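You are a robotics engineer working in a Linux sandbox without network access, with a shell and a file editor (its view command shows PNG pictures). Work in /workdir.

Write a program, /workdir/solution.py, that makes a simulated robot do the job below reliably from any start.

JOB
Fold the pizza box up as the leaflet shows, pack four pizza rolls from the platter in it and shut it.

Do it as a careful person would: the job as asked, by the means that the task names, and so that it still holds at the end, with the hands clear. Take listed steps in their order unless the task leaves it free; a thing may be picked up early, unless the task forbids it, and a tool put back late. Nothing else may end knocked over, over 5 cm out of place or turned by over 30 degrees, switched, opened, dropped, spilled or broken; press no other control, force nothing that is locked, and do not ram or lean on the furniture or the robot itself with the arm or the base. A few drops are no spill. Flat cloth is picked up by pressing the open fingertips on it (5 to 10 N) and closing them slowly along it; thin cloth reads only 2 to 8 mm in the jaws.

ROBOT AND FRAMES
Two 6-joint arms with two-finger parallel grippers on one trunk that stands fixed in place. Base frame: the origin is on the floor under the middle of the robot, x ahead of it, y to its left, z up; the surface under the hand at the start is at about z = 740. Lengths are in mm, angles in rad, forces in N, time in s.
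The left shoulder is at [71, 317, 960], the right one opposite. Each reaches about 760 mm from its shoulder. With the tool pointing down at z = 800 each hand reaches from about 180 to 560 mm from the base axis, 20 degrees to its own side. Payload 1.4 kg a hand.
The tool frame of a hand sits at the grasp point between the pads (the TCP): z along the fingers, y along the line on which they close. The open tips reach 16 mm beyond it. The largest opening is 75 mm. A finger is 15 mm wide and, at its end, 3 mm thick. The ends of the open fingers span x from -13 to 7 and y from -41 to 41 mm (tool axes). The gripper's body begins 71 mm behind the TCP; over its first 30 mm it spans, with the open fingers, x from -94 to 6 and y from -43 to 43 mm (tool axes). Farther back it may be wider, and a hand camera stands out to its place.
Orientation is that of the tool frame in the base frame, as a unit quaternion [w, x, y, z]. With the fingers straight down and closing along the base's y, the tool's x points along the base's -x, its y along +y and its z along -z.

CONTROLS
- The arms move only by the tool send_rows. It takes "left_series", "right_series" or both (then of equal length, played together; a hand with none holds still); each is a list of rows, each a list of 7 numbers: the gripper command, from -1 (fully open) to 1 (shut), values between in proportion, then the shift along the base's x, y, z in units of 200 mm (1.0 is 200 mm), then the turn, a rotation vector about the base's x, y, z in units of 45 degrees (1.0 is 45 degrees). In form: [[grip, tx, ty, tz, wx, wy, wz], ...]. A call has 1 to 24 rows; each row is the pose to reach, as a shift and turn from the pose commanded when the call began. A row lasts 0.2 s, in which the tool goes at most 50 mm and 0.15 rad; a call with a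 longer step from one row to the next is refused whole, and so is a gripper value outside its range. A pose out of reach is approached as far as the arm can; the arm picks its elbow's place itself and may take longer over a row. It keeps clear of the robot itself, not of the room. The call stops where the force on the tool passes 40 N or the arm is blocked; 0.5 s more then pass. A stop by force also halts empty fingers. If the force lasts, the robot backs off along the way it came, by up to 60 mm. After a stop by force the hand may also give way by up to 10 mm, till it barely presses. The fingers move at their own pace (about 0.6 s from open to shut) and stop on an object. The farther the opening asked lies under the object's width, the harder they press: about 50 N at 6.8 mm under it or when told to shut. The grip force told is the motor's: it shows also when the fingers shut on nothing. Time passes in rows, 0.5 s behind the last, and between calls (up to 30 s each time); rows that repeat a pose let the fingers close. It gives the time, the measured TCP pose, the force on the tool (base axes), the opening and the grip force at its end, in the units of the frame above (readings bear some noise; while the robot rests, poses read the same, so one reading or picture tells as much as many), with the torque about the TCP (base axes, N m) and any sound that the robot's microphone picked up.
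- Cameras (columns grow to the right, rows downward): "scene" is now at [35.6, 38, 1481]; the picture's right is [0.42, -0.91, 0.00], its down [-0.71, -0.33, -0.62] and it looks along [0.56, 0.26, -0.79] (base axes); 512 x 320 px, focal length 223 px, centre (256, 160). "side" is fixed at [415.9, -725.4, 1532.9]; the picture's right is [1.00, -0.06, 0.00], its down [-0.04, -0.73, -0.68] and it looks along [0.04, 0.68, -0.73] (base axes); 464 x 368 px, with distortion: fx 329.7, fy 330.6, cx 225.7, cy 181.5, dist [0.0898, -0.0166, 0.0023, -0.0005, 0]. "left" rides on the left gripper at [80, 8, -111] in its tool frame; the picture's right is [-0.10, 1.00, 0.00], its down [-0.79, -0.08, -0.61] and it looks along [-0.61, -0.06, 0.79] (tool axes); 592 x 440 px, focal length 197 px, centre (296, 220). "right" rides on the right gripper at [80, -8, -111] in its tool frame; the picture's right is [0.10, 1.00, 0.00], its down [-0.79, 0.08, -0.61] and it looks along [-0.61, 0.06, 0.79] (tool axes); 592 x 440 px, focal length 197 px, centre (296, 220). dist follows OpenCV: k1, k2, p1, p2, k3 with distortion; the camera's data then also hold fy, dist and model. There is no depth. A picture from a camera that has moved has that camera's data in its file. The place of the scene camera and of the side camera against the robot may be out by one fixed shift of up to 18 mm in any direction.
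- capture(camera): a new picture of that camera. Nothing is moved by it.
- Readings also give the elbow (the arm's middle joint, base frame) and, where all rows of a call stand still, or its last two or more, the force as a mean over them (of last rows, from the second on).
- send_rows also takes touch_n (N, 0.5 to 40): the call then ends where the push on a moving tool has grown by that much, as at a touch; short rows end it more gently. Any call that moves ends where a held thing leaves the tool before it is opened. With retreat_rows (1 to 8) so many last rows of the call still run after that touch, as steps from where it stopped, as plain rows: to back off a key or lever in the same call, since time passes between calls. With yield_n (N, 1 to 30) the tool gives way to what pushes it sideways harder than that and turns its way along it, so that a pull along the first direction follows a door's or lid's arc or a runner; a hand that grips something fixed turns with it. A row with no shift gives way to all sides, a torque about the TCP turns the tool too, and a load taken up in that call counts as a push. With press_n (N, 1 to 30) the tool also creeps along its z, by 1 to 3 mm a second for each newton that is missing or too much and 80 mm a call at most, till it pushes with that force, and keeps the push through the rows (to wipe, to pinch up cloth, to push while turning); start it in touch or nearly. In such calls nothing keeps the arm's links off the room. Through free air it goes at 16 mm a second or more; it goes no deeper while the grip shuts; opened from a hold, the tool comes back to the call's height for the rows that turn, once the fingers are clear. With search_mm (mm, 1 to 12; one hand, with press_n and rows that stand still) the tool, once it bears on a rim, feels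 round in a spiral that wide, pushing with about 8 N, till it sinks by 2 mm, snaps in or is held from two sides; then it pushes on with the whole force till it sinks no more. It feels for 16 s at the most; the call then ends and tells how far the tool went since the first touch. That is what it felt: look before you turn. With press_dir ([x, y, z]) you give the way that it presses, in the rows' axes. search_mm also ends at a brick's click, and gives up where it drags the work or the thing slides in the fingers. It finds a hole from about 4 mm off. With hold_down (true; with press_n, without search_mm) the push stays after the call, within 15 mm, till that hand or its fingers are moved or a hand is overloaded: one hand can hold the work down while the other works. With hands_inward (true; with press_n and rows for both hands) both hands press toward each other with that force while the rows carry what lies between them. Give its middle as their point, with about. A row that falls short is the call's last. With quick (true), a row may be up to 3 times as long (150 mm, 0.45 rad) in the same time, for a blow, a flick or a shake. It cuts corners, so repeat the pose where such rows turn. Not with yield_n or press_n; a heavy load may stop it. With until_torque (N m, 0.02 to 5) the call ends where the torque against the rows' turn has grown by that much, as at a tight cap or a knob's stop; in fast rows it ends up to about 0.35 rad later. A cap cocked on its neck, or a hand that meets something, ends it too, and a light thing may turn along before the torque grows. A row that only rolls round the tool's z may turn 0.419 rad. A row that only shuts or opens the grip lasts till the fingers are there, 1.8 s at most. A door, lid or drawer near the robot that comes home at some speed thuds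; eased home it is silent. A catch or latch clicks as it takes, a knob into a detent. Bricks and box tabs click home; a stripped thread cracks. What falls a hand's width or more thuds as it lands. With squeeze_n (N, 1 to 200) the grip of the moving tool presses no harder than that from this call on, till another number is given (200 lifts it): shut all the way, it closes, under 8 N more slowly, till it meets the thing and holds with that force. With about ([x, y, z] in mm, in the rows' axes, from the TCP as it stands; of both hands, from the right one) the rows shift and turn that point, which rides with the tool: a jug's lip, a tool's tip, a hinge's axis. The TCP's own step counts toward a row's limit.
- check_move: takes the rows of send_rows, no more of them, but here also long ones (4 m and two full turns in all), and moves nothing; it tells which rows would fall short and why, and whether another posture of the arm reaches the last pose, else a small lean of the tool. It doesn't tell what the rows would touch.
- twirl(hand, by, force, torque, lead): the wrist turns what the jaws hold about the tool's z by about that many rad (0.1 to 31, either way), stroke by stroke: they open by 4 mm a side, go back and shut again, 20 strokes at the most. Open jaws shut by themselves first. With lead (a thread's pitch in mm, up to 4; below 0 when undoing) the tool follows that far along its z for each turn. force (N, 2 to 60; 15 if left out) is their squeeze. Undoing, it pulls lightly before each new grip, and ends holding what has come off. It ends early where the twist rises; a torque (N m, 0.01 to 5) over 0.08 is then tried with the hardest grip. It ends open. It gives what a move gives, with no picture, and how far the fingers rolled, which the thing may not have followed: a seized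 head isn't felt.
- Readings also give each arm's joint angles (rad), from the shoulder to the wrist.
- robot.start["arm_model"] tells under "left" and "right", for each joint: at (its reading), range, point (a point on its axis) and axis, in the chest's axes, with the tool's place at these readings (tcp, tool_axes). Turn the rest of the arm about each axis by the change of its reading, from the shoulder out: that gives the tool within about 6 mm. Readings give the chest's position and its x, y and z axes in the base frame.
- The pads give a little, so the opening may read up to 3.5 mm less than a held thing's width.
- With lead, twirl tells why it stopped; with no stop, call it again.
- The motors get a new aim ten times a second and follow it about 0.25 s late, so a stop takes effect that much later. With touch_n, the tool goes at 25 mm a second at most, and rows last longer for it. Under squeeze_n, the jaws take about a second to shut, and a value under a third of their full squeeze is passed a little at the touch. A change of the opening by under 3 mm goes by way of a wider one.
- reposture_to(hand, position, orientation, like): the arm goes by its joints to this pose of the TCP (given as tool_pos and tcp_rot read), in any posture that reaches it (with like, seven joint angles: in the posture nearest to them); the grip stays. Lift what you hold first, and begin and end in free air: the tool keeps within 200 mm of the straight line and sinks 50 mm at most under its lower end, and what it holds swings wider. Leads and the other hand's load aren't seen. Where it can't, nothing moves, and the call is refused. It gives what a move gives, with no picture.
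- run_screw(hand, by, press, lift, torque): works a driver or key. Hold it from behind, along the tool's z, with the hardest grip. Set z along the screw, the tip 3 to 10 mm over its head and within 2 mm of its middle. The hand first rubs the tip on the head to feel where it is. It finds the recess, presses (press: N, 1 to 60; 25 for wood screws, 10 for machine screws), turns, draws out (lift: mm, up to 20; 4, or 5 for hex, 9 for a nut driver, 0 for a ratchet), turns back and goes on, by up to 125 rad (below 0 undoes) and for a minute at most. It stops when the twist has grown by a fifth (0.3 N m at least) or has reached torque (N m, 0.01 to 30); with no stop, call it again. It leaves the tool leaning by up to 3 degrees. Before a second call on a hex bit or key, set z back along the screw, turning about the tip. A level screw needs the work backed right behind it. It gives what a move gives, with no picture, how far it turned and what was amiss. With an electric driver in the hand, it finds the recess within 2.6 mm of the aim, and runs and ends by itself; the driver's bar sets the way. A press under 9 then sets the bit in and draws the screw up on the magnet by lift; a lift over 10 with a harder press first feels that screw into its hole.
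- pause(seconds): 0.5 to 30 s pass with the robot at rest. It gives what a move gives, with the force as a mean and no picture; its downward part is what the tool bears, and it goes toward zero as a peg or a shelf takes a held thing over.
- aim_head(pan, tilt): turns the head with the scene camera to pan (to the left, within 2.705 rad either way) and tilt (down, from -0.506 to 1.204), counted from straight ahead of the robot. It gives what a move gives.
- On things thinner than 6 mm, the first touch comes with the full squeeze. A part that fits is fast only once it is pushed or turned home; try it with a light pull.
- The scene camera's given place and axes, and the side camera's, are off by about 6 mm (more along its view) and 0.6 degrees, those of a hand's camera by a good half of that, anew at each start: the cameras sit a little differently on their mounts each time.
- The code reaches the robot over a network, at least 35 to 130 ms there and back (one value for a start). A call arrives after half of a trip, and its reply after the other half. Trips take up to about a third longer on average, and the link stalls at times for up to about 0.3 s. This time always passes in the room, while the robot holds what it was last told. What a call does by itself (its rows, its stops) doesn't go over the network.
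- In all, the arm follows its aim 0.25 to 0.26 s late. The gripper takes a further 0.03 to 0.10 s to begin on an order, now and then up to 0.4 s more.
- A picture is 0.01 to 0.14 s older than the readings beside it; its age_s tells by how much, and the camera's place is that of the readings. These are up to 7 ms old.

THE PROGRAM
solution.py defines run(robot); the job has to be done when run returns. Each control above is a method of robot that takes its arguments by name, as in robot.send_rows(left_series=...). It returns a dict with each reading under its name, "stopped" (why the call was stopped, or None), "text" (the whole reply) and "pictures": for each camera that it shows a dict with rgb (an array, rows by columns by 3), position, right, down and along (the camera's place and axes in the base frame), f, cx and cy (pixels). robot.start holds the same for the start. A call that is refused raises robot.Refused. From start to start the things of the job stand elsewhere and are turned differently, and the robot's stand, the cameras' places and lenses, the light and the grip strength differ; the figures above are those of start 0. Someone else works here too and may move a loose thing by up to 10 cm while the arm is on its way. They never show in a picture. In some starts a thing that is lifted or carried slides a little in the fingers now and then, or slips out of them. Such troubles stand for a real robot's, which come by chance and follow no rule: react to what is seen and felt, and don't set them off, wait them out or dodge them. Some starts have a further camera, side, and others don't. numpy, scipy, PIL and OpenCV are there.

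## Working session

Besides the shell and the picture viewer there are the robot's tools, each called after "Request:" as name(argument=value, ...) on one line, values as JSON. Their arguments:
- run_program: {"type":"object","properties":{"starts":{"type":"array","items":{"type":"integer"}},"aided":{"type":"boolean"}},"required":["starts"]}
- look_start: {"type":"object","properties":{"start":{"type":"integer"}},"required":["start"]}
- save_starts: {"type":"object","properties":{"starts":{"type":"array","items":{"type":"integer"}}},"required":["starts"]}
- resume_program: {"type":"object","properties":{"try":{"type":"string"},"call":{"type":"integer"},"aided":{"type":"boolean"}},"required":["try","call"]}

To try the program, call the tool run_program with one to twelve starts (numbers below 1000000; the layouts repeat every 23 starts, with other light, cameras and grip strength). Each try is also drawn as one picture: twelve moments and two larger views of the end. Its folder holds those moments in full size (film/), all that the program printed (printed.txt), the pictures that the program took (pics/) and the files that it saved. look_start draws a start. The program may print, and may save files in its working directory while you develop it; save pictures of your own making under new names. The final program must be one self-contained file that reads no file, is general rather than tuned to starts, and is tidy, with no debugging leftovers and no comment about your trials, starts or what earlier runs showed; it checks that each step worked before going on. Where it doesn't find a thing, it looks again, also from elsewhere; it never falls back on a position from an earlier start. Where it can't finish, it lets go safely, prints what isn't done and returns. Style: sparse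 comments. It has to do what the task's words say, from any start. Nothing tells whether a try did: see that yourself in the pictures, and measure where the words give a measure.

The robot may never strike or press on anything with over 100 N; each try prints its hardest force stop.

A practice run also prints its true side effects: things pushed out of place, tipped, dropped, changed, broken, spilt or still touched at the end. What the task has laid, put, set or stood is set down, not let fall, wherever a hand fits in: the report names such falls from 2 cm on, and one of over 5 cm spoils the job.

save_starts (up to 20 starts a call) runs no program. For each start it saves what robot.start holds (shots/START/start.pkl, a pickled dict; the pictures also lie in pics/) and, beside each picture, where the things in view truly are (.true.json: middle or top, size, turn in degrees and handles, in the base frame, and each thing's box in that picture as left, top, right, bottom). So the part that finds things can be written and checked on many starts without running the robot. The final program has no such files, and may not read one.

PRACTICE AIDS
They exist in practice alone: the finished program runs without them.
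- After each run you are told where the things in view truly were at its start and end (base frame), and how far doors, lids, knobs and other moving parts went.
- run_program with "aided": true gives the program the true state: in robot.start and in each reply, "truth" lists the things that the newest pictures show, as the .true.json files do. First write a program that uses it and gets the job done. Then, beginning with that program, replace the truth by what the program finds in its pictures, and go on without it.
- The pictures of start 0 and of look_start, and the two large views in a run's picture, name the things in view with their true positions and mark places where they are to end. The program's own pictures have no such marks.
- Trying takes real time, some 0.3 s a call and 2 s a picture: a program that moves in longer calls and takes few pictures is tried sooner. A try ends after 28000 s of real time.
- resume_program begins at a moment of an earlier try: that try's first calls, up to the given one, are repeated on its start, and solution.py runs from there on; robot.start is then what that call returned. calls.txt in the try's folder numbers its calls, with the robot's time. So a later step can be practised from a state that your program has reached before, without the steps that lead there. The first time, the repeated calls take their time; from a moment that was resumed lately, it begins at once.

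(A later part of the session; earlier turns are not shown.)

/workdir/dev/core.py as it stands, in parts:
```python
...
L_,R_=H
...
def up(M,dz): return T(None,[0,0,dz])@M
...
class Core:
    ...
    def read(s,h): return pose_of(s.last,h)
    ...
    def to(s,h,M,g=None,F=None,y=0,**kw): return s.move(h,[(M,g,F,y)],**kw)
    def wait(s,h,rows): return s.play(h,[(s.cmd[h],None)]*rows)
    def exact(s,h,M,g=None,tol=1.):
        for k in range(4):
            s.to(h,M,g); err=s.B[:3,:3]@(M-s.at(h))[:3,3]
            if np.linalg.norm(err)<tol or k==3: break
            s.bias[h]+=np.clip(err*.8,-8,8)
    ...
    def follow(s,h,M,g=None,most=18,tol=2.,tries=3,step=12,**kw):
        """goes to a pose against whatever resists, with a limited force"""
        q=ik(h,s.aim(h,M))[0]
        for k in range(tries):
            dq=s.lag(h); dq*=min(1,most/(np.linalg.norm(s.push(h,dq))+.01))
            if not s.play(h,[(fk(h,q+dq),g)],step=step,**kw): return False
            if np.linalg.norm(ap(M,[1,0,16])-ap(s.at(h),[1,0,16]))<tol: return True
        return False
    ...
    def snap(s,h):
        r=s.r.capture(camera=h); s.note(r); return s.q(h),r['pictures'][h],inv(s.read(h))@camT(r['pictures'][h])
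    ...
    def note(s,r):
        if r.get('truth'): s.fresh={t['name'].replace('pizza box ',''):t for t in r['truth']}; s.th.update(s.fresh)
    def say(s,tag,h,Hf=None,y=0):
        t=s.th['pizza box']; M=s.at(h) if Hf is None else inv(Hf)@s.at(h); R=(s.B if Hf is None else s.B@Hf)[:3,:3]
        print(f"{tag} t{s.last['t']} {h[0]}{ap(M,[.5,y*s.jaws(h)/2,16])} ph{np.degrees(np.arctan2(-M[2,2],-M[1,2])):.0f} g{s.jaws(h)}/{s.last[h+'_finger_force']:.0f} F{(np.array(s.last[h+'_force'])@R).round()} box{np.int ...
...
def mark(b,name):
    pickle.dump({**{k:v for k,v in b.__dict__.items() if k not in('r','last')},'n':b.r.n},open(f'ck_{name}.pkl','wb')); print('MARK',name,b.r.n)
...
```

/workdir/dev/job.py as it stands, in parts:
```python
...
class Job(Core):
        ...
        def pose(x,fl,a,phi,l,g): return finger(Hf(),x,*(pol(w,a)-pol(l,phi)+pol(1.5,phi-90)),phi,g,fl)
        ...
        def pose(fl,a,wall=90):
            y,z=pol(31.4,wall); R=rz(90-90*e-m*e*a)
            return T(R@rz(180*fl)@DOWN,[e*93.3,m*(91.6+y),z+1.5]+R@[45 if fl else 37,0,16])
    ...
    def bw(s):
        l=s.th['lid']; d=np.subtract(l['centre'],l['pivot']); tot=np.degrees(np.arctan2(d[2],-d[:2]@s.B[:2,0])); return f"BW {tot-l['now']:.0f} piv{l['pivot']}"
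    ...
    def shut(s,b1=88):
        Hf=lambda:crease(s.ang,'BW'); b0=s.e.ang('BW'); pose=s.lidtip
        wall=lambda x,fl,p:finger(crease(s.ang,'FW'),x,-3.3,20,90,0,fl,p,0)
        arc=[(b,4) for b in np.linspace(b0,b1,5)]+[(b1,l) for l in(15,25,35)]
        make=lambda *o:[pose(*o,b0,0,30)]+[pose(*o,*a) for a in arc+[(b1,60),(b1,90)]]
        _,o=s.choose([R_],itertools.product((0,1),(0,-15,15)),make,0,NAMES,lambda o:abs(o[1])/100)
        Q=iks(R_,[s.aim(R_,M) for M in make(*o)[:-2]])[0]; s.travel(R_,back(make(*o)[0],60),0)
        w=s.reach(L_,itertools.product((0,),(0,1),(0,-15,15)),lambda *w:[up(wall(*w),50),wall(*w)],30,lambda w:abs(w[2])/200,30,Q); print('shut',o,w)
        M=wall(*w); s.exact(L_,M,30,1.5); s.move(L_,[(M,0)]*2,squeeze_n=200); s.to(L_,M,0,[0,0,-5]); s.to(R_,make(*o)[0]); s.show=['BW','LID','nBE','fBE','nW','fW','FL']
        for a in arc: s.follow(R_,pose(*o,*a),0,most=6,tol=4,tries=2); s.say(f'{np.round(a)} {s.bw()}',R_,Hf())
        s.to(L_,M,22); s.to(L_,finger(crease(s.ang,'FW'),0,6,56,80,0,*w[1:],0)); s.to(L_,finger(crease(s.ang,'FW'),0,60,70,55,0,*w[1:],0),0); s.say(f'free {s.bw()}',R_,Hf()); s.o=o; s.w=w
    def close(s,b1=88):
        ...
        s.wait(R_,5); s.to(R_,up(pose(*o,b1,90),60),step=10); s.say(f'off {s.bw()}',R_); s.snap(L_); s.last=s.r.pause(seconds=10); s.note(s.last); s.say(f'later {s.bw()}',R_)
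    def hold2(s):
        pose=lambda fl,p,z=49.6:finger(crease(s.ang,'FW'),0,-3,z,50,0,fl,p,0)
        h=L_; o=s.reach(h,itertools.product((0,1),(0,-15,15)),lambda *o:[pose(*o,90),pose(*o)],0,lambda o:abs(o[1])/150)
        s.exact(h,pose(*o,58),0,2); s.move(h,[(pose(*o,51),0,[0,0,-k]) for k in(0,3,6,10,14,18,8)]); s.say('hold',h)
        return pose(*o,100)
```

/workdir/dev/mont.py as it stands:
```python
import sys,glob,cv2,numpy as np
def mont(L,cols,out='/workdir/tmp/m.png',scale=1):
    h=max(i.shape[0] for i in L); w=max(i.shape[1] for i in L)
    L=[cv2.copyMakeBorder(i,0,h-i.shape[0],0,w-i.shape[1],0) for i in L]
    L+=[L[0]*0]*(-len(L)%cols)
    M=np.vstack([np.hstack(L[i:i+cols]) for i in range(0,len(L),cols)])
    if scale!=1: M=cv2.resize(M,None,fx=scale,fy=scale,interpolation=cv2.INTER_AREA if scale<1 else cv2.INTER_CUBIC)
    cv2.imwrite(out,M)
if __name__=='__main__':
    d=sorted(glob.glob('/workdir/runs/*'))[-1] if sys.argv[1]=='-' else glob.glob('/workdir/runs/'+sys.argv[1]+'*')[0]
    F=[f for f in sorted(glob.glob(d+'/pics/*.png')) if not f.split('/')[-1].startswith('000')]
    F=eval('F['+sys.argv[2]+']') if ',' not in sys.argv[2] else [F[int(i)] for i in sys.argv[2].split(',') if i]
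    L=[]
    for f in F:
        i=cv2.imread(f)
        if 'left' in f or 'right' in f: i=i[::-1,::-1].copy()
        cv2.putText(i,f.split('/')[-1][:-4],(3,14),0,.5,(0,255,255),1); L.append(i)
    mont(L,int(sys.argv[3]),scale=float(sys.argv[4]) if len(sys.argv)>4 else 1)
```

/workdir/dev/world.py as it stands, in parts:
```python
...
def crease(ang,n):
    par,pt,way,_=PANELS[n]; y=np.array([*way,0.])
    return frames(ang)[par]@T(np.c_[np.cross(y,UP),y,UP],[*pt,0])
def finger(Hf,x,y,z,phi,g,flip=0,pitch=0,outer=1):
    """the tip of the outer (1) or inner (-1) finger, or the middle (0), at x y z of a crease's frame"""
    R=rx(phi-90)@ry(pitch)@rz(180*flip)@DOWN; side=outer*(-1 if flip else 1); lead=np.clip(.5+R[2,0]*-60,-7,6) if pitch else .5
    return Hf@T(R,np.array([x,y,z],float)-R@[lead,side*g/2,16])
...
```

```bash
cd /workdir; cat dev/est.py
```

```text
from kin import *
import cv2
from scipy.ndimage import map_coordinates
H=('left','right')
def camT(p):
    U,_,V=np.linalg.svd(np.c_[p['right'],p['down'],p['along']]); return T(U@V,p['position'])
def proj(p,Pc): return Pc[...,:2]/np.maximum(Pc[...,2:],1)*p['f']+[p['cx']-.5,p['cy']-.5]
def both(half): return half+[(x,-y) for x,y in half[::-1]]
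# name: parent, point on the crease, way from the crease into the panel, outline
PANELS={'base':(None,(0,0),(1,0),both([(96.6,91.6),(-96.6,91.6)])),
 'FW':('base',(96.6,0),(1,0),both([(144.7,92.5),(96.6,92.5)])),
 'WT':('FW',(144.7,0),(1,0),both([(151.3,88.5),(144.7,88.5)])),
 'IW':('WT',(151.3,0),(1,0),both([(196.5,33),(199.5,35),(199.5,66.5),(196.5,68.5),(196.5,86.5),(151.3,88.5)])),
 'BW':('base',(-96.6,0),(-1,0),both([(-96.6,91.6),(-144.7,91.6)])),
 'LID':('BW',(-144.7,0),(-1,0),both([(-144.7,87),(-328,87)])),
 'FL':('LID',(-328,0),(-1,0),both([(-328,81.5),(-367.3,71)]))}
for k,m in(('n',1),('f',-1)):
    for name,parent,pt,way,poly in(
        ('S','base',(0,91.6),(0,1),[(93.2,91.6),(93.2,140),(-93.4,140),(-93.4,91.6)]),
        ('FE',k+'S',(93.2,116),(1,0),[(93.2,94.9),(152.5,94.9),(152.5,127.3),(133.5,137.9),(93.2,137.9)]),
        ('BE',k+'S',(-93.4,116),(-1,0),[(-93.4,138),(-130,138),(-149,127.5),(-149,94.7),(-93.4,94.7)]),
        ('W','LID',(-236,87),(0,1),[(-150,87),(-153,96),(-159,104),(-169,112.5),(-180,119.5),(-196,126.8),(-305,126.8),(-321.5,87)])):
        PANELS[k+name]=(parent,(pt[0],m*pt[1]),(way[0],m*way[1]),[(x,m*y) for x,y in poly][::m])
NAMES=list(PANELS); HINGES=NAMES[1:]
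UP=np.array([0,0,1.])
def frames(ang):
    """flat blank coordinates -> box frame, for each panel; the card's middle plane is z = 0"""
    F={'base':T(None,[0,0,1.5])}
    for n,a in zip(HINGES,ang):
        par,pt,way,_=PANELS[n]; F[n]=F[par]@about([*pt,0],np.cross([*way,0],UP)*a)
    return F
def build():
    P=[];N=[];I=[];K=[];hull=[]
    for i,n in enumerate(NAMES):
        par,pt,way,poly=PANELS[n]; rings=[poly]
        if n=='base': rings+=[[(87.5,m*32),(87.5,m*68.5),(91.4,m*68.5),(91.4,m*32)][::m] for m in(1,-1)]
        lines=[PANELS[c][1:3] for c in HINGES if PANELS[c][0]==n]
        for ring in rings:
            for a,b in zip(ring,ring[1:]+ring[:1]):
                a,b=np.array(a,float),np.array(b,float); l=np.linalg.norm(b-a); d=(b-a)/l
                on=lambda pt,way:abs((a-pt)@way)+abs((b-pt)@way)<.1
                if any(on(*ln) for ln in lines): continue
                cnt=int(l/4)
                for t in(np.arange(cnt)+.5)/max(cnt,1):
                    P.append([*(a+(b-a)*t),0]); N.append([d[1],-d[0],0]); I.append(i); K.append(par is not None and on(pt,way))
        v=cv2.convexHull(np.float32(poly))[:,0].astype(float); e=np.roll(v,-1,0)-v; nn=np.c_[e[:,1],-e[:,0]]/np.linalg.norm(e,axis=1)[:,None]
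        nn*=np.sign(((v-v.mean(0))*nn).sum(1))[:,None]; hull.append((nn,(nn*v).sum(1)))
    for y in np.arange(-86,87,4.): P.append([146.2,y,0]); N.append([1,0,0]); I.append(1); K.append(True)
    return np.array(P),np.array(N),np.array(I),np.array(K),hull
EP,EN,EI,ECREASE,HULL=build()
FRONT=dict(FW=89.6,WT=80,IW=100,nFE=90,fFE=90,nS=88.7,fS=88.7)
SHOWN={False:~ECREASE,True:(~ECREASE|(EP[:,0]==146.2))&~np.isin(EI,[NAMES.index(n) for n in('base','WT','IW','nFE','fFE')])}
def under(n,root): return n is not None and(n==root or under(PANELS[n][0],root))
MOVES=np.array([[under(n,h) for h in HINGES] for n in NAMES])
def cast(Fw,eye,P):
    """for rays from eye through P: distance past P of the hit on each panel (inf: none)"""
    out=np.full((len(P),len(NAMES)),np.inf); D=np.linalg.norm(P-eye,axis=1)
    for i,(A,(nn,c)) in enumerate(zip(Fw,HULL)):
        e=(eye-A[:3,3])@A[:3,:3]; d=(P-eye)@A[:3,:3]; t=-e[2]/(d[:,2]+1e-9)
        hit=(t>0)&((e[:2]+t[:,None]*d[:,:2])@nn.T<c).all(1); out[hit,i]=((t-1)*D)[hit]
    return out
def edges(B,ang,eye):
    F=frames(ang); Fw=np.array([B@F[n] for n in NAMES]); A=Fw[EI]
    P=np.einsum('nij,nj->ni',A[:,:3,:3],EP)+A[:,:3,3]; N=np.einsum('nij,nj->ni',A[:,:3,:3],EN); Z=A[:,:3,2]
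    view=eye-P; view/=np.linalg.norm(view,axis=1)[:,None]
    face=(Z*view).sum(1); Zc=Z*np.sign(face)[:,None]*1.5
    P1=P+Zc; P2=np.where(((N*view).sum(1)>0)[:,None],P-Zc,P1); D=np.cross(Z,N)
    out=np.cross(D,view); out/=np.linalg.norm(out,axis=1)[:,None]+1e-9; out*=np.sign((out*N).sum(1))[:,None]
    hit=cast(Fw,eye,P1); hit[np.arange(len(P)),EI]=np.inf
    seen=hit.min(1)>-3
    back=cast(Fw,eye,P2+out*1.5); back[np.arange(len(P)),EI]=np.inf
    free=np.isinf(back.min(1))|((back.min(1)<5)&(abs(face)>.2))
    return P1,P2,D,out,seen,free,Fw
def axes(h,q):
    A,F=fk(h,q,True); s=SIGN[h]
    return A,np.array([f[:3,3] for f in F]),np.array([f[:3,:3]@a for f,a in zip(F,([0,0,s],[0,1,0],[0,1,0],[0,1,0],[-s,0,0],[0,0,-s]))])
def colours(rgb):
    """masks of the blue table and of whitish things, whatever the colour cast"""
    R,G,B=cv2.GaussianBlur(rgb.astype(np.float32),(0,0),1.2).transpose(2,0,1); lev=np.percentile(R,97); white=(R>.85*lev)&(R<250)
    blue=(B-R)/(B+R+10); green=(G-(R+B)/2)/(G+10); blue-=np.median(blue[white]); green-=np.median(green[white])
    return (blue>.1)&(B>.3*lev),(blue<.085)&(blue>-.11)&(abs(green)<.05)&(R>.45*lev)
def samples(ang):
    """points on the card, and points on the table around it"""
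    F=frames(ang); g=np.stack(np.meshgrid(np.arange(-396,240,16.),np.arange(-168,169,16.)),-1).reshape(-1,2); on=[]; foot=np.zeros((340,640),np.uint8)
    for n,(nn,c) in zip(NAMES,HULL):
        k=(g@nn.T-c).max(1)<-3; on.append(ap(F[n],np.c_[g[k],np.zeros(k.sum())]))
        cv2.fillPoly(foot,[np.int32(ap(F[n],[(*v,0) for v in PANELS[n][3]])[:,:2]+[400,170])],1)
    d=cv2.distanceTransform(1-foot,cv2.DIST_L2,3)[np.int_(g[:,1]+170),np.int_(g[:,0]+400)]; k=(d>4)&(d<36)
    return np.vstack(on),np.c_[g[k],np.zeros(k.sum())]
def locate(pic,C,ang,around,reach,turn,count=4):
    """the likeliest places (x, y, yaw) of the box in a picture"""
    on,off=samples(ang); P=np.vstack([on,off]); ring=np.arange(len(P))>=len(on); Ci=inv(C); h,w=pic.g.shape
    table,card=(m&(pic.hidden==0) for m in colours(pic.p['rgb'])); value=np.pad(np.float32([card-3.*table,1.5*table-.7*card]),((0,0),(1,1),(1,1)))
    def rate(centre,reach,step,turn,dturn):
        d=np.arange(-reach,reach+.1,step); xy=np.stack(np.meshgrid(d,d),-1).reshape(-1,2)+centre[:2]; out=[]; shift=np.float32(np.c_[xy,np.full(len(xy),740)]@Ci[:3,:3].T+Ci[:3,3])
        for a in centre[2]+rad(np.arange(-turn,turn+.1,dturn)):
            u=proj(pic.p,shift[:,None]+np.float32(P@(Ci[:3,:3]@rotv([0,0,a])).T)[None])+1.5
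            out.append(np.c_[value[np.int_(ring),np.clip(u[...,1],0,h+1).astype(int),np.clip(u[...,0],0,w+1).astype(int)].sum(1),xy,np.full(len(xy),a)])
        return np.vstack(out)
    rated=rate(np.array(around),reach,14,turn,5); best=[]
    for k in range(count):
        top=rated[rated[:,0].argmax(),1:]; fine=rate(top,12,4,4.5,1.5); best.append(fine[fine[:,0].argmax()])
        rated=rated[np.linalg.norm((rated[:,1:]-top)*[1,1,150],axis=1)>40]
    return sorted(best,key=lambda t:-t[0])
class Pic:
    def __init__(s,p,hidden):
        s.p=p; s.hidden=hidden; im=p['rgb'].astype(np.float32); s.g=cv2.GaussianBlur(im[...,0],(0,0),.7)
        s.lev=np.percentile(s.g,85)
        s.dark=hidden|cv2.dilate(cv2.morphologyEx((im.max(2)<.42*s.lev).astype(np.uint8),cv2.MORPH_OPEN,np.ones((6,6))),np.ones((7,7)))
    def search(s,x,n,rg,free):
        R=np.ceil(rg.max())+1; t=np.arange(-R,R+.1,.5); X=x[:,None]+t[None,:,None]*n[:,None]
        G=map_coordinates(s.g,[X[...,1],X[...,0]],order=1,cval=np.nan); K=map_coordinates(s.dark,[X[...,1],X[...,0]],order=0,cval=1)
        d=np.nan_to_num((G[:,:-2]-G[:,2:])/(G[:,:-2]+G[:,2:]+20)*2)*(K[:,1:-1]==0); t=t[1:-1]
        d=np.where(free[:,None],d,abs(d))
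        k=np.clip((np.sqrt(np.maximum(d,0))*np.exp(-.5*(t/rg[:,None])**2)*(abs(t)<=rg[:,None])).argmax(1),1,len(t)-2); i=np.arange(len(k)); a,b,c=d[i,k-1],d[i,k],d[i,k+1]
        ok=(b>np.where(free,.06,.035))&(b>=a*.9)&(b>=c*.9)&(a>0)&(c>0)&(K[:,len(t)//2+1]==0)
        return t[k]+np.clip(.25*(a-c)/np.minimum(a-2*b+c,-1e-6),-.5,.5),ok*b,K[:,len(t)//2+1]==0
def gravity(h,q):
    _,pt,ax=axes(h,q); _,F=fk(h,q,True); out=np.zeros(6)
    for i,c,m in((1,[0,0,132],1.3),(2,[122,0,55],1.),(3,[0,0,-50],.45),(4,[0,0,-10],.4),(5,[-10,0,-75],.75)):
        out[:i+1]+=(np.cross(ap(F[i],c)-pt[:i+1],[0,0,-9.81e-3*m])*ax[:i+1]).sum(1)
    return (out-[0,10.5,5,0,0,0])[1:5]
# state: box x, y, yaw, table height; hinges; then for each arm its errors
BOX,ANG=slice(0,4),slice(4,18); NX=66
def part(a,b): return {h:slice(18+24*i+a,18+24*i+b) for i,h in enumerate(H)}
OFF,PLAY,CAM,SHIFT,TILT,SAG=part(0,6),part(6,12),part(12,15),part(15,18),part(18,20),part(20,24)
SPLAY=rad([.2,.15,.2,.45,.45,.35])
class Est:
    locked=False
    def lock(s):
        s.locked=True
        for n,a in FRONT.items(): s.guess(n,a,.2)
    def __init__(s,start):
        s.x=np.zeros(NX); sd=np.zeros(NX); s.x[3]=740; sd[BOX]=[18,18,.04,1.5]; sd[ANG]=1e-3
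        for h in H:
            sd[OFF[h]]=rad([.8,.8,.8,3,2,3.5]); sd[PLAY[h]]=SPLAY; sd[CAM[h]]=rad(.4); sd[SHIFT[h]]=15; sd[TILT[h]]=rad(.5); sd[SAG[h]]=rad([.04,.05,.25,.3])
            s.x[SAG[h]]=rad([.04,.06,.85,.85]); s.x[TILT[h]]=rad([0,-.6])
        sd[SHIFT['right']][:2]=1; s.P=np.diag(sd**2); s.TC={}; s.q={h:None for h in H}
    def box(s,x=None):
        x=s.x if x is None else x
        return T(rotv([0,0,x[2]]),[x[0],x[1],x[3]])
    def ang(s,n): return np.degrees(s.x[4+HINGES.index(n)])
    def guess(s,n,deg,sd):
        i=4+HINGES.index(n); s.x[i]=rad(deg); s.P[i]=0; s.P[:,i]=0; s.P[i,i]=rad(sd)**2
    def shake(s,mm,deg): s.P[[0,1,2],[0,1,2]]+=[mm**2,mm**2,rad(deg)**2]
    def dq(s,h,q,x):
        return x[OFF[h]]+x[PLAY[h]]+np.r_[0,x[SAG[h]]*gravity(h,q),0]
    def mount(s,h,x): return T(None,x[SHIFT[h]])@about([400,0,760],[*x[TILT[h]],0])
    def true(s,h,q): return s.mount(h,s.x)@fk(h,q+s.dq(h,q,s.x))
    def aim(s,h,M):
        q=ik(h,inv(s.mount(h,s.x))@M)[0]; return fk(h,q-s.dq(h,q,s.x))
    def moved(s,h,q):
        if s.q[h] is not None:
            rho=np.ones(NX); rho[PLAY[h]]=np.exp(-abs(q-s.q[h])/.15-abs(q-s.q[h]).max()/1.)
            s.x*=rho; s.P*=np.outer(rho,rho); i=np.arange(NX)[PLAY[h]]; s.P[i,i]+=SPLAY**2*(1-rho[i]**2)
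        s.q[h]=q; i=np.arange(NX)[ANG]; s.P[i,i]+=rad(.5)**2*(s.x[ANG]>.1)*[not(s.locked and n in FRONT) for n in HINGES]
    def camera(s,h,q,x):
        A,pt,ax=axes(h,q+s.dq(h,q,x)); M=s.mount(h,x); A=M@A
        return about(A[:3,3],A[:3,:3]@x[CAM[h]])@A@s.TC[h],A,ap(M,pt),ax@M[:3,:3].T
    def lines(s,h,q,p,x):
        C,A,pt,ax=s.camera(h,q,x); B=s.box(x); Ci=inv(C)
        P1,P2,D,out,seen,free,Fw=edges(B,x[ANG],C[:3,3]); Pc=ap(Ci,P1); u=proj(p,Pc)
        seen&=SHOWN[s.locked]&(Pc[:,2]>25)&(u>2).all(1)&(u<np.array(p['rgb'].shape[1::-1])-3).all(1)
        t=proj(p,ap(Ci,P1+D*.5))-u; ln=np.linalg.norm(t,axis=1)+1e-9; n=np.c_[t[:,1],-t[:,0]]/ln[:,None]
        n*=np.sign(((proj(p,ap(Ci,P1+out*.5))-u)*n).sum(1))[:,None]
        w2=np.maximum(((proj(p,ap(Ci,P2))-u)*n).sum(1),0)
        z=np.maximum(Pc[:,2],1); g=(np.c_[n,-(n*Pc[:,:2]).sum(1)/z]*p['f']/z[:,None])@C[:3,:3].T
        mom=np.cross(P1,g); spin=lambda pt,ax:mom@ax.T-g@np.cross(ax,pt).T
        Jm=np.zeros((len(u),NX)); Jm[:,[0,1,3]]=g; Jm[:,2:3]=spin(B[None,:3,3],UP[None])
        hp=np.array([ap(f,[*PANELS[k][1],0]) for f,k in zip(Fw[1:],HINGES)]); ha=np.array([f[:3,:3]@np.cross([*PANELS[k][2],0],UP) for f,k in zip(Fw[1:],HINGES)])
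        Jm[:,ANG]=spin(hp,ha)*MOVES[EI]
        Jm[:,OFF[h]]=Jm[:,PLAY[h]]=-spin(pt,ax); Jm[:,CAM[h]]=-spin(A[:3,3],A[:3,:3].T)
        Jm[:,SHIFT[h]]=-g; Jm[:,TILT[h]]=-spin([400,0,760],np.eye(3)[:2]); Jm[:,SAG[h]]=Jm[:,OFF[h]][:,1:5]*gravity(h,q)
        k=np.where(seen)[0]
        return k,u[k],n[k],w2[k],free[k],Jm[k],np.minimum(ln[k]*8/4,1)
    def place(s,xya,mm,deg):
        s.x[:3]=xya; s.P[:3]=0; s.P[:,:3]=0; s.shake(mm,deg)
    def update(s,h,q,pic,skip=(),start=None,draw=None):
        """fits the card's outline to a picture; gives the points that fit, their share and the surprise"""
        x=(s.x if start is None else start).copy(); Pi=np.linalg.inv(s.P); Pn=s.P; use=np.array([not any(under(n,r) for r in skip) for n in NAMES])
        for loose in(1000,400,150,60,25,10,4,2,1,1):
            k,u,n,w2,free,Jm,dens=s.lines(h,q,pic.p,x)
            if len(k)<10: s.share={}; return 0,0,9
            rg=np.clip(3*np.sqrt(((Jm@Pn)*Jm).sum(1))+1.5+w2/2,2,45)
            if start is not None: rg=np.minimum(rg,6+w2/2)
            off,ok,clear=pic.search(u+n*w2[:,None]/2,n,rg,free); off+=w2/2; ok=(ok>0)&use[EI[k]]; clear&=use[EI[k]]
            dx=np.zeros(NX)
            for _ in range(4):
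                r=off-Jm@dx; r=np.where(abs(r-w2)<abs(r),r-w2,r); sig=np.maximum(rg/4,.6)
                w=ok*dens/(1+(r/sig)**2)/(2.*loose)/(1+.3*w2)
                Hs=Pi+Jm.T@(Jm*w[:,None]); dx+=np.linalg.solve(Hs,Jm.T@(w*r)-Pi@(x+dx-s.x))
            x+=dx; Pn=np.linalg.inv(Hs)
        good=ok&(abs(r)<1.2); d=x-s.x; chi=d@Pi@d
        s.share={NAMES[i]:(int(good[EI[k]==i].sum()),int(clear[EI[k]==i].sum())) for i in set(EI[k])}
        s.x,s.P=x,(Pn+Pn.T)/2
        if draw:
            im=cv2.resize(pic.p['rgb'][...,::-1],None,fx=2,fy=2,interpolation=cv2.INTER_CUBIC)
            for a,g,c in zip(u,good,clear): cv2.circle(im,tuple(int(v) for v in np.round(a*2+.5)),1,(0,200,0) if g else(0,0,255) if c else(255,100,0),-1)
            cv2.imwrite(draw,im[::-1,::-1])
        return int(good.sum()),round(float(good.sum()/max(clear.sum(),1)),2),round(float(chi),1)
    def scan(s,h,q,pic,name,angles):
        """how well the picture shows the outline with one hinge at each of these angles"""
        x=s.x.copy(); j=HINGES.index(name); out=[]
        for a in angles:
            x[4+j]=rad(a); k,u,n,w2,free,_,dens=s.lines(h,q,pic.p,x)
            if len(k)==0: out.append(0); continue
            off,edge,clear=pic.search(u+n*w2[:,None]/2,n,2.5+w2/2,free); r=np.maximum(abs(off)-w2/2,0)
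            out.append((dens*(np.minimum(edge/.12,1)*np.exp(-r**2/8)-.5*clear)).sum())
        return np.array(out)
TIP=np.array([[5.6,38.5,15.6],[5.6,-38.5,15.6]])
def tip_px(p,TC,P):
    """end of the dark finger nearest to the tool point P, or None"""
    x=proj(p,ap(inv(TC),[P,np.add(P,[-5,0,-20])])); d=unit(x[0]-x[1]); e=np.array([-d[1],d[0]])
    a=np.arange(-22,16,.25); b=np.arange(-16,16,.25); X=x[0]+a[:,None,None]*d+b[None,:,None]*e
    G=map_coordinates(p['rgb'].max(2).astype(np.float32),[X[...,1],X[...,0]],order=1)
    lo,hi=np.percentile(G,3),np.median(G[-30:])
    n,lab=cv2.connectedComponents((G<lo+.5*(hi-lo)).astype(np.uint8))
    if n<2 or hi-lo<50: return None
    m=lab==np.bincount(lab[0],minlength=n)[1:].argmax()+1; i=np.where(m.any(1))[0].max()
    if i>len(a)-8 or i<25 or m[i-10].sum()>30 or m[i-24].sum()>48 or m[i-8].sum()<8: return None
    return x[0]+a[i]*d+b[np.where(m[i-5:i+1])[1]].mean()*e
def hand_eye(pics,TC):
    """the camera's place on the hand, from where it shows the open fingertips"""
    t=[[u for u in(tip_px(p,TC,q) for p in pics) if u is not None] for q in TIP]
    if not(t[0] and t[1]): return None
    t=np.array([np.median(u,0) for u in t]); f=lambda x:(proj(pics[0],ap(inv(T(None,x)@TC),TIP))-t).ravel(); x=np.zeros(3)
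    for _ in range(4): x-=np.linalg.lstsq(np.array([f(x+e*.1)-f(x) for e in np.eye(3)]).T*10,f(x),rcond=None)[0]
    return T(None,x)@TC if abs(f(x)).max()<1.5 else None
```

```bash
cd /workdir; cat dev/kin.py dev/world.py dev/bot.py dev/exp.py dev/v.py dev/o tmp/tr.py; cat solution.py; dev/o - 50
```

```text
import numpy as np
from scipy.spatial.transform import Rotation as Rot
rad=np.radians
def unit(v):
    v=np.asarray(v,float); return v/np.linalg.norm(v)
def rotv(w):
    w=np.asarray(w,float); a=np.sqrt(w@w)
    if a<1e-12: return np.eye(3)
    x,y,z=w/a; K=np.array([[0,-z,y],[z,0,-x],[-y,x,0]])
    return np.eye(3)+np.sin(a)*K+(1-np.cos(a))*K@K
def logr(R): return Rot.from_matrix(R).as_rotvec()
def rx(a): return rotv([rad(a),0,0])
def ry(a): return rotv([0,rad(a),0])
def rz(a): return rotv([0,0,rad(a)])
def T(R=None,p=(0,0,0)):
    M=np.eye(4); M[:3,3]=p
    if R is not None: M[:3,:3]=R
    return M
def inv(M): return T(M[:3,:3].T,-M[:3,:3].T@M[:3,3])
def ap(M,P): return np.asarray(P,float)@M[:3,:3].T+M[:3,3]
def about(p,w):
    R=rotv(w); p=np.asarray(p,float); return T(R,p-R@p)
DOWN=np.diag([-1.,1,-1])
J=[0,1,3,4,5,6]
class Chain:
    def __init__(s,start,h):
        m=start['arm_model'][h]; c=np.array(start['chest position'])
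        s.q0=np.array(m['at'])[J]; s.lim=np.array(m['range'])[J]
        s.pt=np.array(m['point'])[J]+c; s.ax=np.array([unit(m['axis'][j]) for j in J])
        U,_,V=np.linalg.svd(np.array(m['tool_axes']).T)
        s.M=T(U@V,np.array(m['tcp'])+c)
    def fk(s,q,full=False):
        A=np.eye(4); P=[];W=[]
        for i in range(6):
            P.append(ap(A,s.pt[i])); W.append(A[:3,:3]@s.ax[i])
            A=A@about(s.pt[i],s.ax[i]*(q[i]-s.q0[i]))
        A=A@s.M
        return (A,np.array(P),np.array(W)) if full else A
def pose_of(r,h):
    q=r[h+'_tcp_rot']; return T(Rot.from_quat([*q[1:],q[0]]).as_matrix(),r[h+'_tool_pos'])

SIGN={'left':-1,'right':1}
LIM=np.array([[-2.583,3.019],[-1.535,2.059],[.035,3.054],[-1.535,1.535],[.035,3.106],[-2.059,2.059]])
L1,L2,A2=264.,np.hypot(245,60),np.arctan2(60,245)
def ik(h,M):
    """joints and the least margin to a limit (rad); margin<0 where out of reach"""
    s=SIGN[h]; R=M[:3,:3]
    W=M[:3,3]+R@[-44,0,-166.3]-[60,-300*s,960]
    psi=np.arctan2(W[1],W[0])
    B=rotv([0,0,-psi])@R@DOWN
    al=np.arcsin(np.clip(-B[1,2],-1,1)); ph=np.arctan2(B[0,2],B[2,2]); be=np.arctan2(B[1,0],B[1,1])
    r=np.hypot(W[0],W[1])-20+74*np.sin(ph); z=W[2]+74*np.cos(ph)
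    D=np.hypot(r,z); c=(D*D-L1*L1-L2*L2)/(2*L1*L2)
    e=np.arccos(np.clip(c,-1,1))
    q2=np.arctan2(r,z)-np.arctan2(L2*np.sin(e),L1+L2*np.cos(e))
    q3=e+A2
    q=np.array([s*psi,q2,q3,ph-q2-q3+np.pi,np.pi/2-s*al,-s*be])
    m=min((q-LIM[:,0]).min(),(LIM[:,1]-q).min(),(L1+L2-8-D)/100)
    return q,m
def fk(h,q,full=False):
    s=SIGN[h]; A=T(rotv([0,0,s*q[0]]),[60,-300*s,960]); F=[A]
    for p,w in(([20,0,0],[0,q[1],0]),([0,0,264],[0,q[2]-np.pi/2,0]),([245,0,60],[0,q[3]-np.pi/2,0]),([0,0,-74],[-s*(q[4]-np.pi/2),0,0]),([0,0,0],[0,0,-s*q[5]])):
        A=A@T(rotv(w),p); F.append(A)
    A=A@T(DOWN,[-44,0,-166.3])
    return (A,F) if full else A
from est import *
def spin(axis,a):
    c,s=np.cos(a),np.sin(a); M=np.tile(np.eye(4),(len(a),1,1)); i,j=(axis+1)%3,(axis+2)%3
    M[:,i,i]=M[:,j,j]=c; M[:,j,i]=s; M[:,i,j]=-s; return M
def links(h,Q):
    s=SIGN[h]; Q=np.atleast_2d(Q).T; A=np.eye(4); F=[]
    for p,ax,a in(([60,-300*s,960],2,s*Q[0]),([20,0,0],1,Q[1]),([0,0,264],1,Q[2]-np.pi/2),([245,0,60],1,Q[3]-np.pi/2),([0,0,-74],0,-s*(Q[4]-np.pi/2)),([0,0,0],2,-s*Q[5])):
        A=A@T(None,p)@spin(ax,a); F.append(A)
    return F+[A@T(DOWN,[-44,0,-166.3])]
def row(a,b,r,n): return [[*c,r] for c in np.linspace(a,b,n)]
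ARM=[(1,row([0,0,60],[0,0,264],45,5)),(2,row([0,0,0],[50,0,60],45,2)+row([90,0,60],[245,0,60],40,5)),(3,row([0,0,0],[60,0,-25],42,2)+row([70,0,-74],[0,0,-74],38,3))]
BODY=row([-44,0,-166],[-44,0,-110],34,3)+row([20,0,-128],[85,0,-118],21,4)+[c for y in(-32,0,32) for c in row([-78,y,-76],[-10,y,-76],18,3)]
def fingers(g):
    return [c for s in(-1,1) for x0,x1,z,r,n in((-4,4,13.5,2.5,2),(-16,3,0,3.5,3),(-31,0,-20,6.5,3),(-48,-5,-40,12,3)) for c in row([x0,s*(g/2+r*.8),z],[x1,s*(g/2+r*.8),z],r,n)]
def spheres(h,Q,g):
    F=links(h,Q); out=[]; rr=[]
    for i,b in ARM+[(6,BODY+fingers(g))]:
        b=np.array(b,float); out.append(np.einsum('nij,kj->nki',F[i][:,:3,:3],b[:,:3])+F[i][:,None,:3,3]); rr.append(b[:,3])
    return np.concatenate(out,1),np.concatenate(rr)
NF=len(fingers(0))
def boxdist(P,lo,hi): return np.linalg.norm(np.maximum(np.maximum(np.subtract(lo,P),P-hi),0),axis=-1)
def to_room(P,r,back=610):
    d=np.minimum(boxdist(P[:,5:],[-300,-430,0],[180,430,880]),boxdist(P[:,5:],[-100,-90,880],[90,90,1600]))
    d=np.minimum(d,(back-P[:,5:,0]+.25*(P[:,5:,2]-740))*.97)
    return (d-r[5:]).min(1)
def to_card(P,r,B,ang,skip=()):
    F=frames(ang); d=P[...,2]-B[2,3]
    for n,(nn,c) in zip(NAMES,HULL):
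        if n in skip: continue
        X=ap(inv(B@F[n]),P); d=np.minimum(d,np.hypot(np.maximum((X[...,:2]@nn.T-c).max(-1),0),X[...,2])-1.5)
    return d-r
def to_arm(P,r,P2,r2):
    k=r>10; k2=r2>10; k[-NF::NF//2]=True; k2[-NF::NF//2]=True
    return (np.linalg.norm(P[:,k,None]-P2[:,None,k2],axis=-1)-r[k,None]-r2[k2]).min((1,2))
def iks(h,Ms):
    s=[ik(h,M) for M in Ms]; return np.array([q for q,_ in s]),min(m for _,m in s)
def angles(**kw): return rad([kw.get(n,0) for n in HINGES])
def crease(ang,n):
    par,pt,way,_=PANELS[n]; y=np.array([*way,0.])
    return frames(ang)[par]@T(np.c_[np.cross(y,UP),y,UP],[*pt,0])
def finger(Hf,x,y,z,phi,g,flip=0,pitch=0,outer=1):
    """the tip of the outer (1) or inner (-1) finger, or the middle (0), at x y z of a crease's frame"""
    R=rx(phi-90)@ry(pitch)@rz(180*flip)@DOWN; side=outer*(-1 if flip else 1); lead=np.clip(.5+R[2,0]*-60,-7,6) if pitch else .5
    return Hf@T(R,np.array([x,y,z],float)-R@[lead,side*g/2,16])
def presser(X,Y,az,lean,flip,z=3):
    return finger(T(rz(az),[X,Y,0]),0,0,z,90,0,flip,lean,0)
WIDTH={'S':48.3,'W':39.8,'L':39.3}
def wipe_path(w,a0,top,phi0=90):
    """outer tip in the crease's frame: angle, y, z, hand angle"""
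    out=[]
    for a in np.linspace(a0,top,int((top-a0)/9)+2):
        phi=np.interp(a,[40,90],[phi0,90]); d=lambda t:np.array([np.cos(rad(t)),np.sin(rad(t))])
        l0=min((w*np.sin(rad(a0))+1.5)/np.sin(rad(phi0)),.4*w); l=np.interp(a,[45,85],[l0,.4*w])
        p=w*d(a)-l*d(max(phi,a))+1.5*d(a-90)*min(a/60,1)
        out.append((a,*p,phi))
    return out
import pickle, numpy as np, cv2
from kin import *
H=('left','right')
class Log:
    def __init__(s,robot):
        s.r=robot; s.start=robot.start; s.Refused=robot.Refused; s.f=open('log.pkl','wb'); s.n=0
        s.put('start',{},robot.start)
    def put(s,name,kw,r):
        pickle.dump((name,kw,r),s.f); s.f.flush()
    def __getattr__(s,name):
        def f(**kw):
            r=getattr(s.r,name)(**kw); s.put(name,kw,r); s.n+=1; return r
        return f
def load(path):
    L=[]
    with open(path+'/log.pkl','rb') as f:
        while True:
            try: L.append(pickle.load(f))
            except EOFError: return L
def blend(A,B,t):
    return T(rotv(t*logr(B[:3,:3]@A[:3,:3].T))@A[:3,:3],A[:3,3]+t*(B[:3,3]-A[:3,3]))
class Bot:
    def __init__(s,robot):
        s.r=robot; s.last=robot.start
        s.cmd={h:pose_of(s.last,h) for h in H}; s.gap={h:s.last[h+'_finger_gap'] for h in H}
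    def read(s,h): return pose_of(s.last,h)
    def rows(s,h,way,step,turn):
        A,g=s.cmd[h],s.gap[h]; out=[]
        for B,gb in way:
            gb=g if gb is None else gb
            n=int(max(np.linalg.norm(B[:3,3]-A[:3,3])/step,np.linalg.norm(logr(B[:3,:3]@A[:3,:3].T))/turn))+1
            out+=[(blend(A,B,k/n),gb) for k in range(1,n+1)]
            A,g=B,gb
        return out
    def play(s,ways,step=40,turn=.13,**kw):
        R={h:s.rows(h,w,step,turn) for h,w in ways.items()}
        n=max(map(len,R.values()))
        for h in R:
            R[h]+=R[h][-1:]*(n-len(R[h]))
            m=min(ik(h,M)[1] for M,_ in R[h])
            if m<0: raise RuntimeError(f'REACH {h} {m:.3f}')
        size=-(-n//-(-n//23))
        for i in range(0,n,size):
            a={}
            for h in R:
                A=s.cmd[h]
                a[h+'_series']=[[float(np.clip(1-g/37.5,-1,1)),*map(float,(M[:3,3]-A[:3,3])/200),*map(float,logr(M[:3,:3]@A[:3,:3].T)/(np.pi/4))] for M,g in R[h][i:i+size]]
            r=s.last=s.r.send_rows(**a,**kw)
            for h in R: s.cmd[h],s.gap[h]=R[h][i:i+size][-1]
            extra=[l for l in r['text'].split('\n') if not l.startswith(('t:','left_','right_','chest','head','left joints','right joints','stops so'))]
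            if extra: print('   >',r['t'],extra)
            if r['stopped'] or 'out of reach' in r['text']:
                for h in R: s.cmd[h]=s.read(h)
                return False
        return True
    def go(s,h,M,gap=None,**kw): return s.play({h:[(M,gap)]},**kw)
    def snap(s,c):
        r=s.r.capture(camera=c); s.truth=r.get('truth'); return r['pictures'][c]
from job import *
def run(robot):
    s=begin(Job,robot,('054','rock'))
    s.shut(); mark(s,'half'); s.close()
import sys,glob,cv2
sys.path.insert(0,'/workdir/dev')
from mont import mont
d=sorted(glob.glob('/workdir/runs/*'))[-1] if sys.argv[1]=='-' else sorted(glob.glob('/workdir/runs/'+sys.argv[1]+'*'))[0]
L=[]
for k in sys.argv[2].split(','):
    f=glob.glob(f'{d}/film/{int(k[1:]):02d}_*')[0] if k[0]=='f' else glob.glob(f'{d}/pics/{int(k[1:]):03d}_*.png')[0] if k[0]=='p' else f'{d}/o{int(k):02d}.png'
    i=cv2.imread(f)
    if k[0]=='p' and 'scene' not in f and 'side' not in f: i=i[::-1,::-1].copy()
    if k[0] not in 'fp': i=cv2.resize(i,None,fx=.5,fy=.5,interpolation=cv2.INTER_AREA)
    cv2.putText(i,k,(3,14),0,.5,(0,255,255),1); L.append(i)
mont(L,int(sys.argv[3]) if len(sys.argv)>3 else 2,scale=float(sys.argv[4]) if len(sys.argv)>4 else 1)
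#!/bin/bash
d=$(ls -d /workdir/runs/* | tail -1); [ -n "$1" ] && [ "$1" != - ] && d=$(ls -d /workdir/runs/$1* | tail -1)
cut -c1-210 $d/out.txt | tail -n ${2:-200}; tail -5 $d/printed.txt | cut -c1-200
import sys; sys.path.insert(0,'/workdir/dev')
from job import *
L=load(glob.glob('/workdir/runs/'+sys.argv[1]+'*')[0]); t0,t1=map(float,sys.argv[2:4]); h=sys.argv[4] if len(sys.argv)>4 else 'right'
for name,kw,r in L[1:]:
    if name!='send_rows' or not t0<=r['t']<=t1: continue
    b=[t for t in r['truth'] if t['name']=='pizza box']; A=pose_of(r,h)
    print(r['t'],len(kw.get(h+'_series',[])),A[:3,3],'z',A[:3,2]*57.3,'F',np.round(r[h+'_force']),'g',r[h+'_finger_gap'],r[h+'_finger_force'],b and(np.int_(b[0]['centre']),b[0]['yaw']))
import sys; sys.path.insert(0,'/workdir/dev'); sys.dont_write_bytecode=True
from exp import run
shut (1, 15) (0, 0, -15)
[18.  4.] BW 24 piv[360.0, -303.0, 762.0] t595.7 r[ -5.9 195.5  72.9] ph45 g0.0/39 F[ 2. -2. -0.] box[ 361 -163  741],-1,0 FL=93 nW=91 fW=85
[36.  4.] BW 37 piv[360.0, -298.0, 771.0] t597.5 r[ -3.9 164.  127.8] ph45 g0.0/39 F[-2.  3. -1.] box[ 361 -163  741],-1,0 FL=93 LID=4 nW=91 fW=85
[53.  4.] BW 50 piv[360.0, -290.0, 779.0] t599.3 r[ -4.7 114.9 166. ] ph45 g0.0/39 F[-1.  3.  0.] box[ 361 -163  742],-1,0 FL=93 LID=7 nW=91 fW=85
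[71.  4.] BW 66 piv[360.0, -280.0, 785.0] t600.9 r[ -5.9  57.2 179.9] ph45 g0.0/40 F[-3.  4.  1.] box[ 361 -163  742],-1,0 FL=93 LID=10 fW=85 nW=91
[88.  4.] BW 83 piv[360.0, -265.0, 789.0] t602.5 r[ -5.2  -0.1 177.8] ph45 g0.0/40 F[-5.  6. -1.] box[ 361 -163  742],-1,0 LID=10 FL=93 fW=85 nW=91
[88 15] BW 90 piv[360.0, -259.0, 789.0] t603.7 r[ -4.3 -25.  173. ] ph48 g0.0/39 F[ 4. -0. -0.] box[ 361 -163  741],-1,0 LID=12 FL=93 fW=85 nW=91
[88 25] BW 90 piv[360.0, -259.0, 789.0] t604.7 r[ -4.6 -43.5 166.4] ph52 g0.0/39 F[-2.  2.  2.] box[ 361 -163  741],-1,0 LID=21 FL=94 fW=84 nW=91
[88 35] BW 90 piv[360.0, -259.0, 789.0] t605.7 r[ -4.5 -64.2 155.8] ph54 g0.0/40 F[0. 3. 1.] box[ 361 -163  741],-1,0 LID=31 FL=97 fW=84 nW=91
free BW 85 piv[361.0, -226.0, 789.0] t609.6 r[ -4.4 -64.4 155.5] ph54 g0.0/39 F[-0.  1.  1.] box[ 362 -126  741],0,0 LID=22 FL=94 fW=84 nW=91 BW=86 fBE=89
MARK half 416
45 BW 90 piv[362.0, -212.0, 790.0] t610.6 r[ -6.4 -83.7 143.3] ph56 g0.0/39 F[-0. -0.  2.] box[ 362 -115  741],0,0 LID=23 FL=94 fW=84 nW=91 BW=89 fBE=90
55 BW 90 piv[362.0, -206.0, 789.0] t611.6 r[ -7.  -95.6 126.1] ph60 g0.0/39 F[-3.  2.  2.] box[ 362 -109  741],0,0 LID=30 fW=84 FL=94 nW=91 BW=90 fBE=90
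62 BW 90 piv[362.0, -205.0, 789.0] t612.8 r[  -6.5 -105.9  115.3] ph62 g0.0/39 F[-1.  2.  2.] box[ 362 -109  741],0,0 LID=39 fW=84 nW=91 FL=94 BW=90 fBE=90
69 BW 90 piv[362.0, -205.0, 789.0] t613.8 r[  -6.1 -113.8  101.2] ph63 g0.0/39 F[-0.  1.  3.] box[ 362 -109  741],0,0 LID=50 FL=94 fW=86 nW=91 BW=90 fBE=90
75 BW 90 piv[362.0, -205.0, 789.0] t614.8 r[  -5.2 -116.3   88.2] ph65 g0.0/39 F[0. 1. 3.] box[ 362 -109  741],0,0 LID=60 FL=94 BW=90 fW=86 nW=91 fBE=90
81 BW 90 piv[362.0, -205.0, 789.0] t615.9 r[  -5.3 -121.9   75.5] ph67 g0.0/40 F[0. 0. 2.] box[ 362 -109  741],0,0 LID=70 FL=94 BW=90 fW=87 nW=91 fBE=90
86 BW 90 piv[362.0, -206.0, 789.0] t617.5 r[  -5.1 -123.1   67. ] ph68 g0.0/40 F[2. 3. 9.] box[ 362 -109  741],0,0 FL=94 LID=77 BW=90 fW=87 nW=91 fBE=90
90 BW 90 piv[363.0, -205.0, 789.0] t619.1 r[  -6.  -123.7   66.6] ph68 g0.0/39 F[ 2.  4. 13.] box[ 363 -109  741],0,0 FL=94 LID=77 BW=90 fW=87 nW=91 fBE=90
93 BW 90 piv[368.0, -201.0, 789.0] t620.7 r[ -10.9 -127.9   66.1] ph68 g0.0/39 F[ 6.  4. 16.] box[ 368 -104  741],0,0 FL=94 LID=77 BW=90 fW=87 nW=91 fBE=90
off BW 65 piv[366.0, -170.0, 785.0] t624.7 r[ 25.1  -9.1 119. ] ph74 g0.0/39 F[ 1.  1. -2.] box[367 -54 741],0,0 LID=52 fW=85 nW=91 FL=94 BW=65
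later BW 65 piv[366.0, -170.0, 785.0] t635.4 r[ 24.9  -9.3 119.3] ph74 g0.0/40 F[ 0.  0. -1.] box[367 -54 741],0,0 LID=52 fW=85 nW=91 FL=94 BW=65
```

```bash
cd /workdir; ls runs/055_start58 runs/055_start58/pics | head -50; python3 dev/v.py 055 p475,p479,p485,p491 2 1; ls tmp
```

```text
runs/055_start58:
calls.txt
ck_half.pkl
film
film.png
log.pkl
o66.png
out.txt
pics
printed.txt
solution.py

runs/055_start58/pics:
449_right.json
449_right.png
454_left.json
454_left.png
475_left.json
475_left.png
479_left.json
479_left.png
485_left.json
485_left.png
491_left.json
491_left.png
a.py
arm.py
b.py
blk.py
c.py
cal.pkl
cal2.pkl
col.py
e.py
f.py
fe.py
g.py
hand.py
he.py
he2.py
k.py
l0.png
lay.py
loc.py
m.png
o0.png
o1.png
o10.png
o11.png
o12.png
o13.png
o14.png
o15.png
o16.png
o17.png
o18.png
o19.png
o2.png
o20.png
o21.png
o22.png
o23.png
o24.png
o25.png
o26.png
o27.png
o28.png
o29.png
o3.png
o30.png
o31.png
o4.png
o5.png
o6.png
o7.png
o8.png
o9.png
off.py
off2.py
own.py
pl.py
plate.py
r18_0.png
r18_1.png
r18_2.png
r18_4.png
r19_0.png
r19_1.png
r19_2.png
r19_4.png
r20_0.png
r20_1.png
r20_2.png
r20_4.png
r21_0.png
r21_1.png
r21_2.png
r21_4.png
r22_0.png
r22_1.png
r22_2.png
r22_4.png
r23_0.png
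r23_1.png
r23_2.png
r23_4.png
r24_0.png
r24_1.png
r24_2.png
r24_4.png
r25_0.png
r25_1.png
r25_2.png
r25_4.png
sc0.png
sc1.png
scan.py
stiff.py
stops.py
top.py
tr.py
```

View /workdir/tmp/m.png

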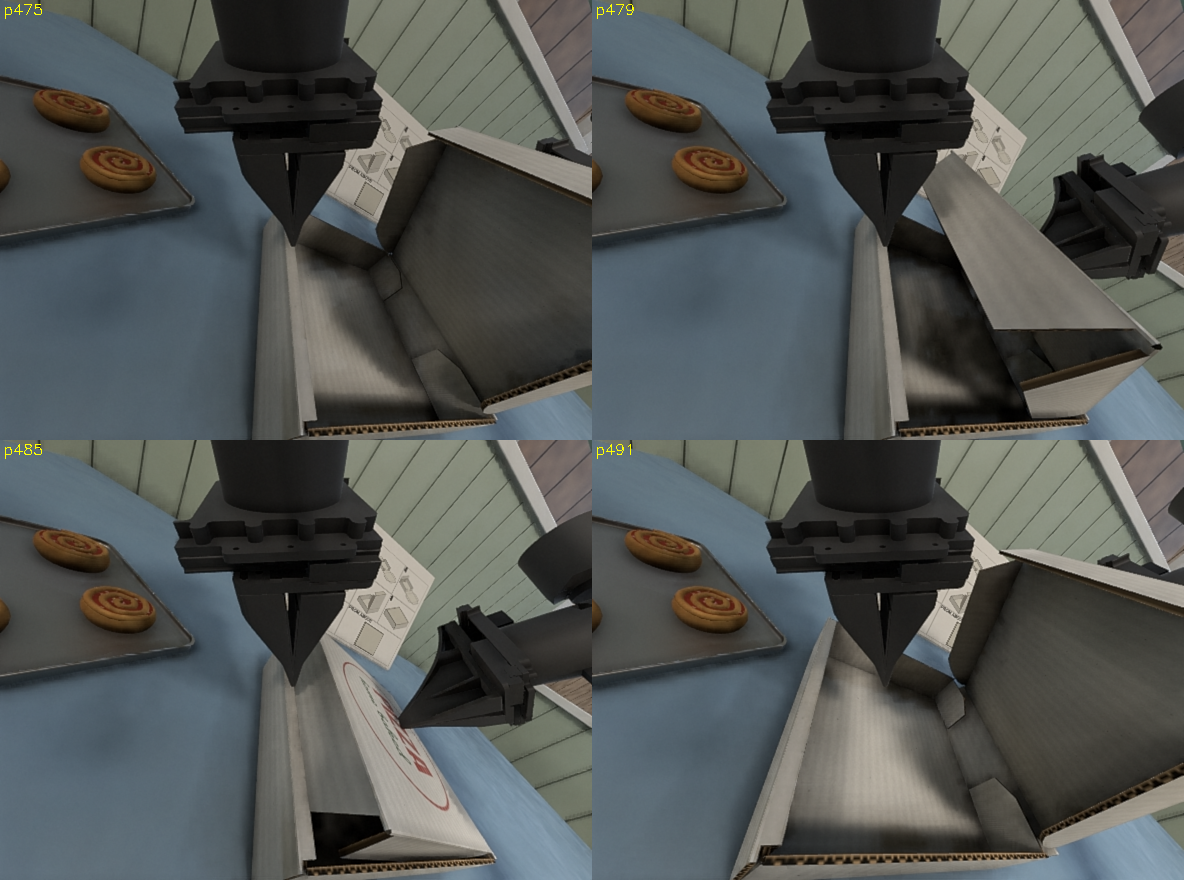

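```bash
cd /workdir; python3 - <<'E'
import re
t=open('dev/job.py').read()
a=t.index("        s.to(L_,M,22); s.to(L_,finger(crease(s.ang,'FW'),0,6,56")
b=t.index("    def hold2(s):")
t=t[:a]+'''        s.o=o; s.w=w; s.M=M
    def close(s,b1=88):
        Hf=lambda:crease(s.ang,'BW'); o=s.o; w=s.w; pose=s.lidtip; M=s.M
        horn=lambda y,z,phi=55:finger(crease(s.ang,'FW'),0,y,z,phi,0,*w[1:],0)
        s.to(L_,M,30); s.say(f'open {s.bw()}',L_); s.to(L_,up(M,45),step=20); s.say(f'up {s.bw()}',L_); s.to(L_,horn(20,70),0); s.say(f'free {s.bw()}',L_)
        s.exact(L_,horn(-13,53),0,1.5); s.say('horn',L_)
        for l in(45,55,62,69,75,80,84):
            s.follow(R_,pose(*o,b1,l),0,most=10,tol=3,tries=2); s.say(f'{l} {s.bw()}',R_,Hf())
            if l in(69,84): s.snap(L_)
        s.to(L_,horn(25,65)); s.say(f'out {s.bw()}',L_)
        for l in(88,92,95):
            s.follow(R_,pose(*o,b1,l),0,most=10,tol=3,tries=2); s.say(f'{l} {s.bw()}',R_,Hf())
        s.snap(L_); mark(s,'down'); s.wait(R_,5)
        for dz in(5,10,20,40,70): s.to(R_,up(pose(*o,b1,90),dz),step=10); s.say(f'off{dz} {s.bw()}',R_)
        s.snap(L_); s.last=s.r.pause(seconds=10); s.note(s.last); s.say(f'later {s.bw()}',R_)
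'''+t[b:]
open('dev/job.py','w').write(t)
E
cat runs/054_start58/calls.txt | sed -n 392,397p
```

```text
392 573.0 s send_rows
393 574.0 s send_rows
394 574.0 s capture
395 579.6 s send_rows
396 583.7 s send_rows
397 587.0 s send_rows
```

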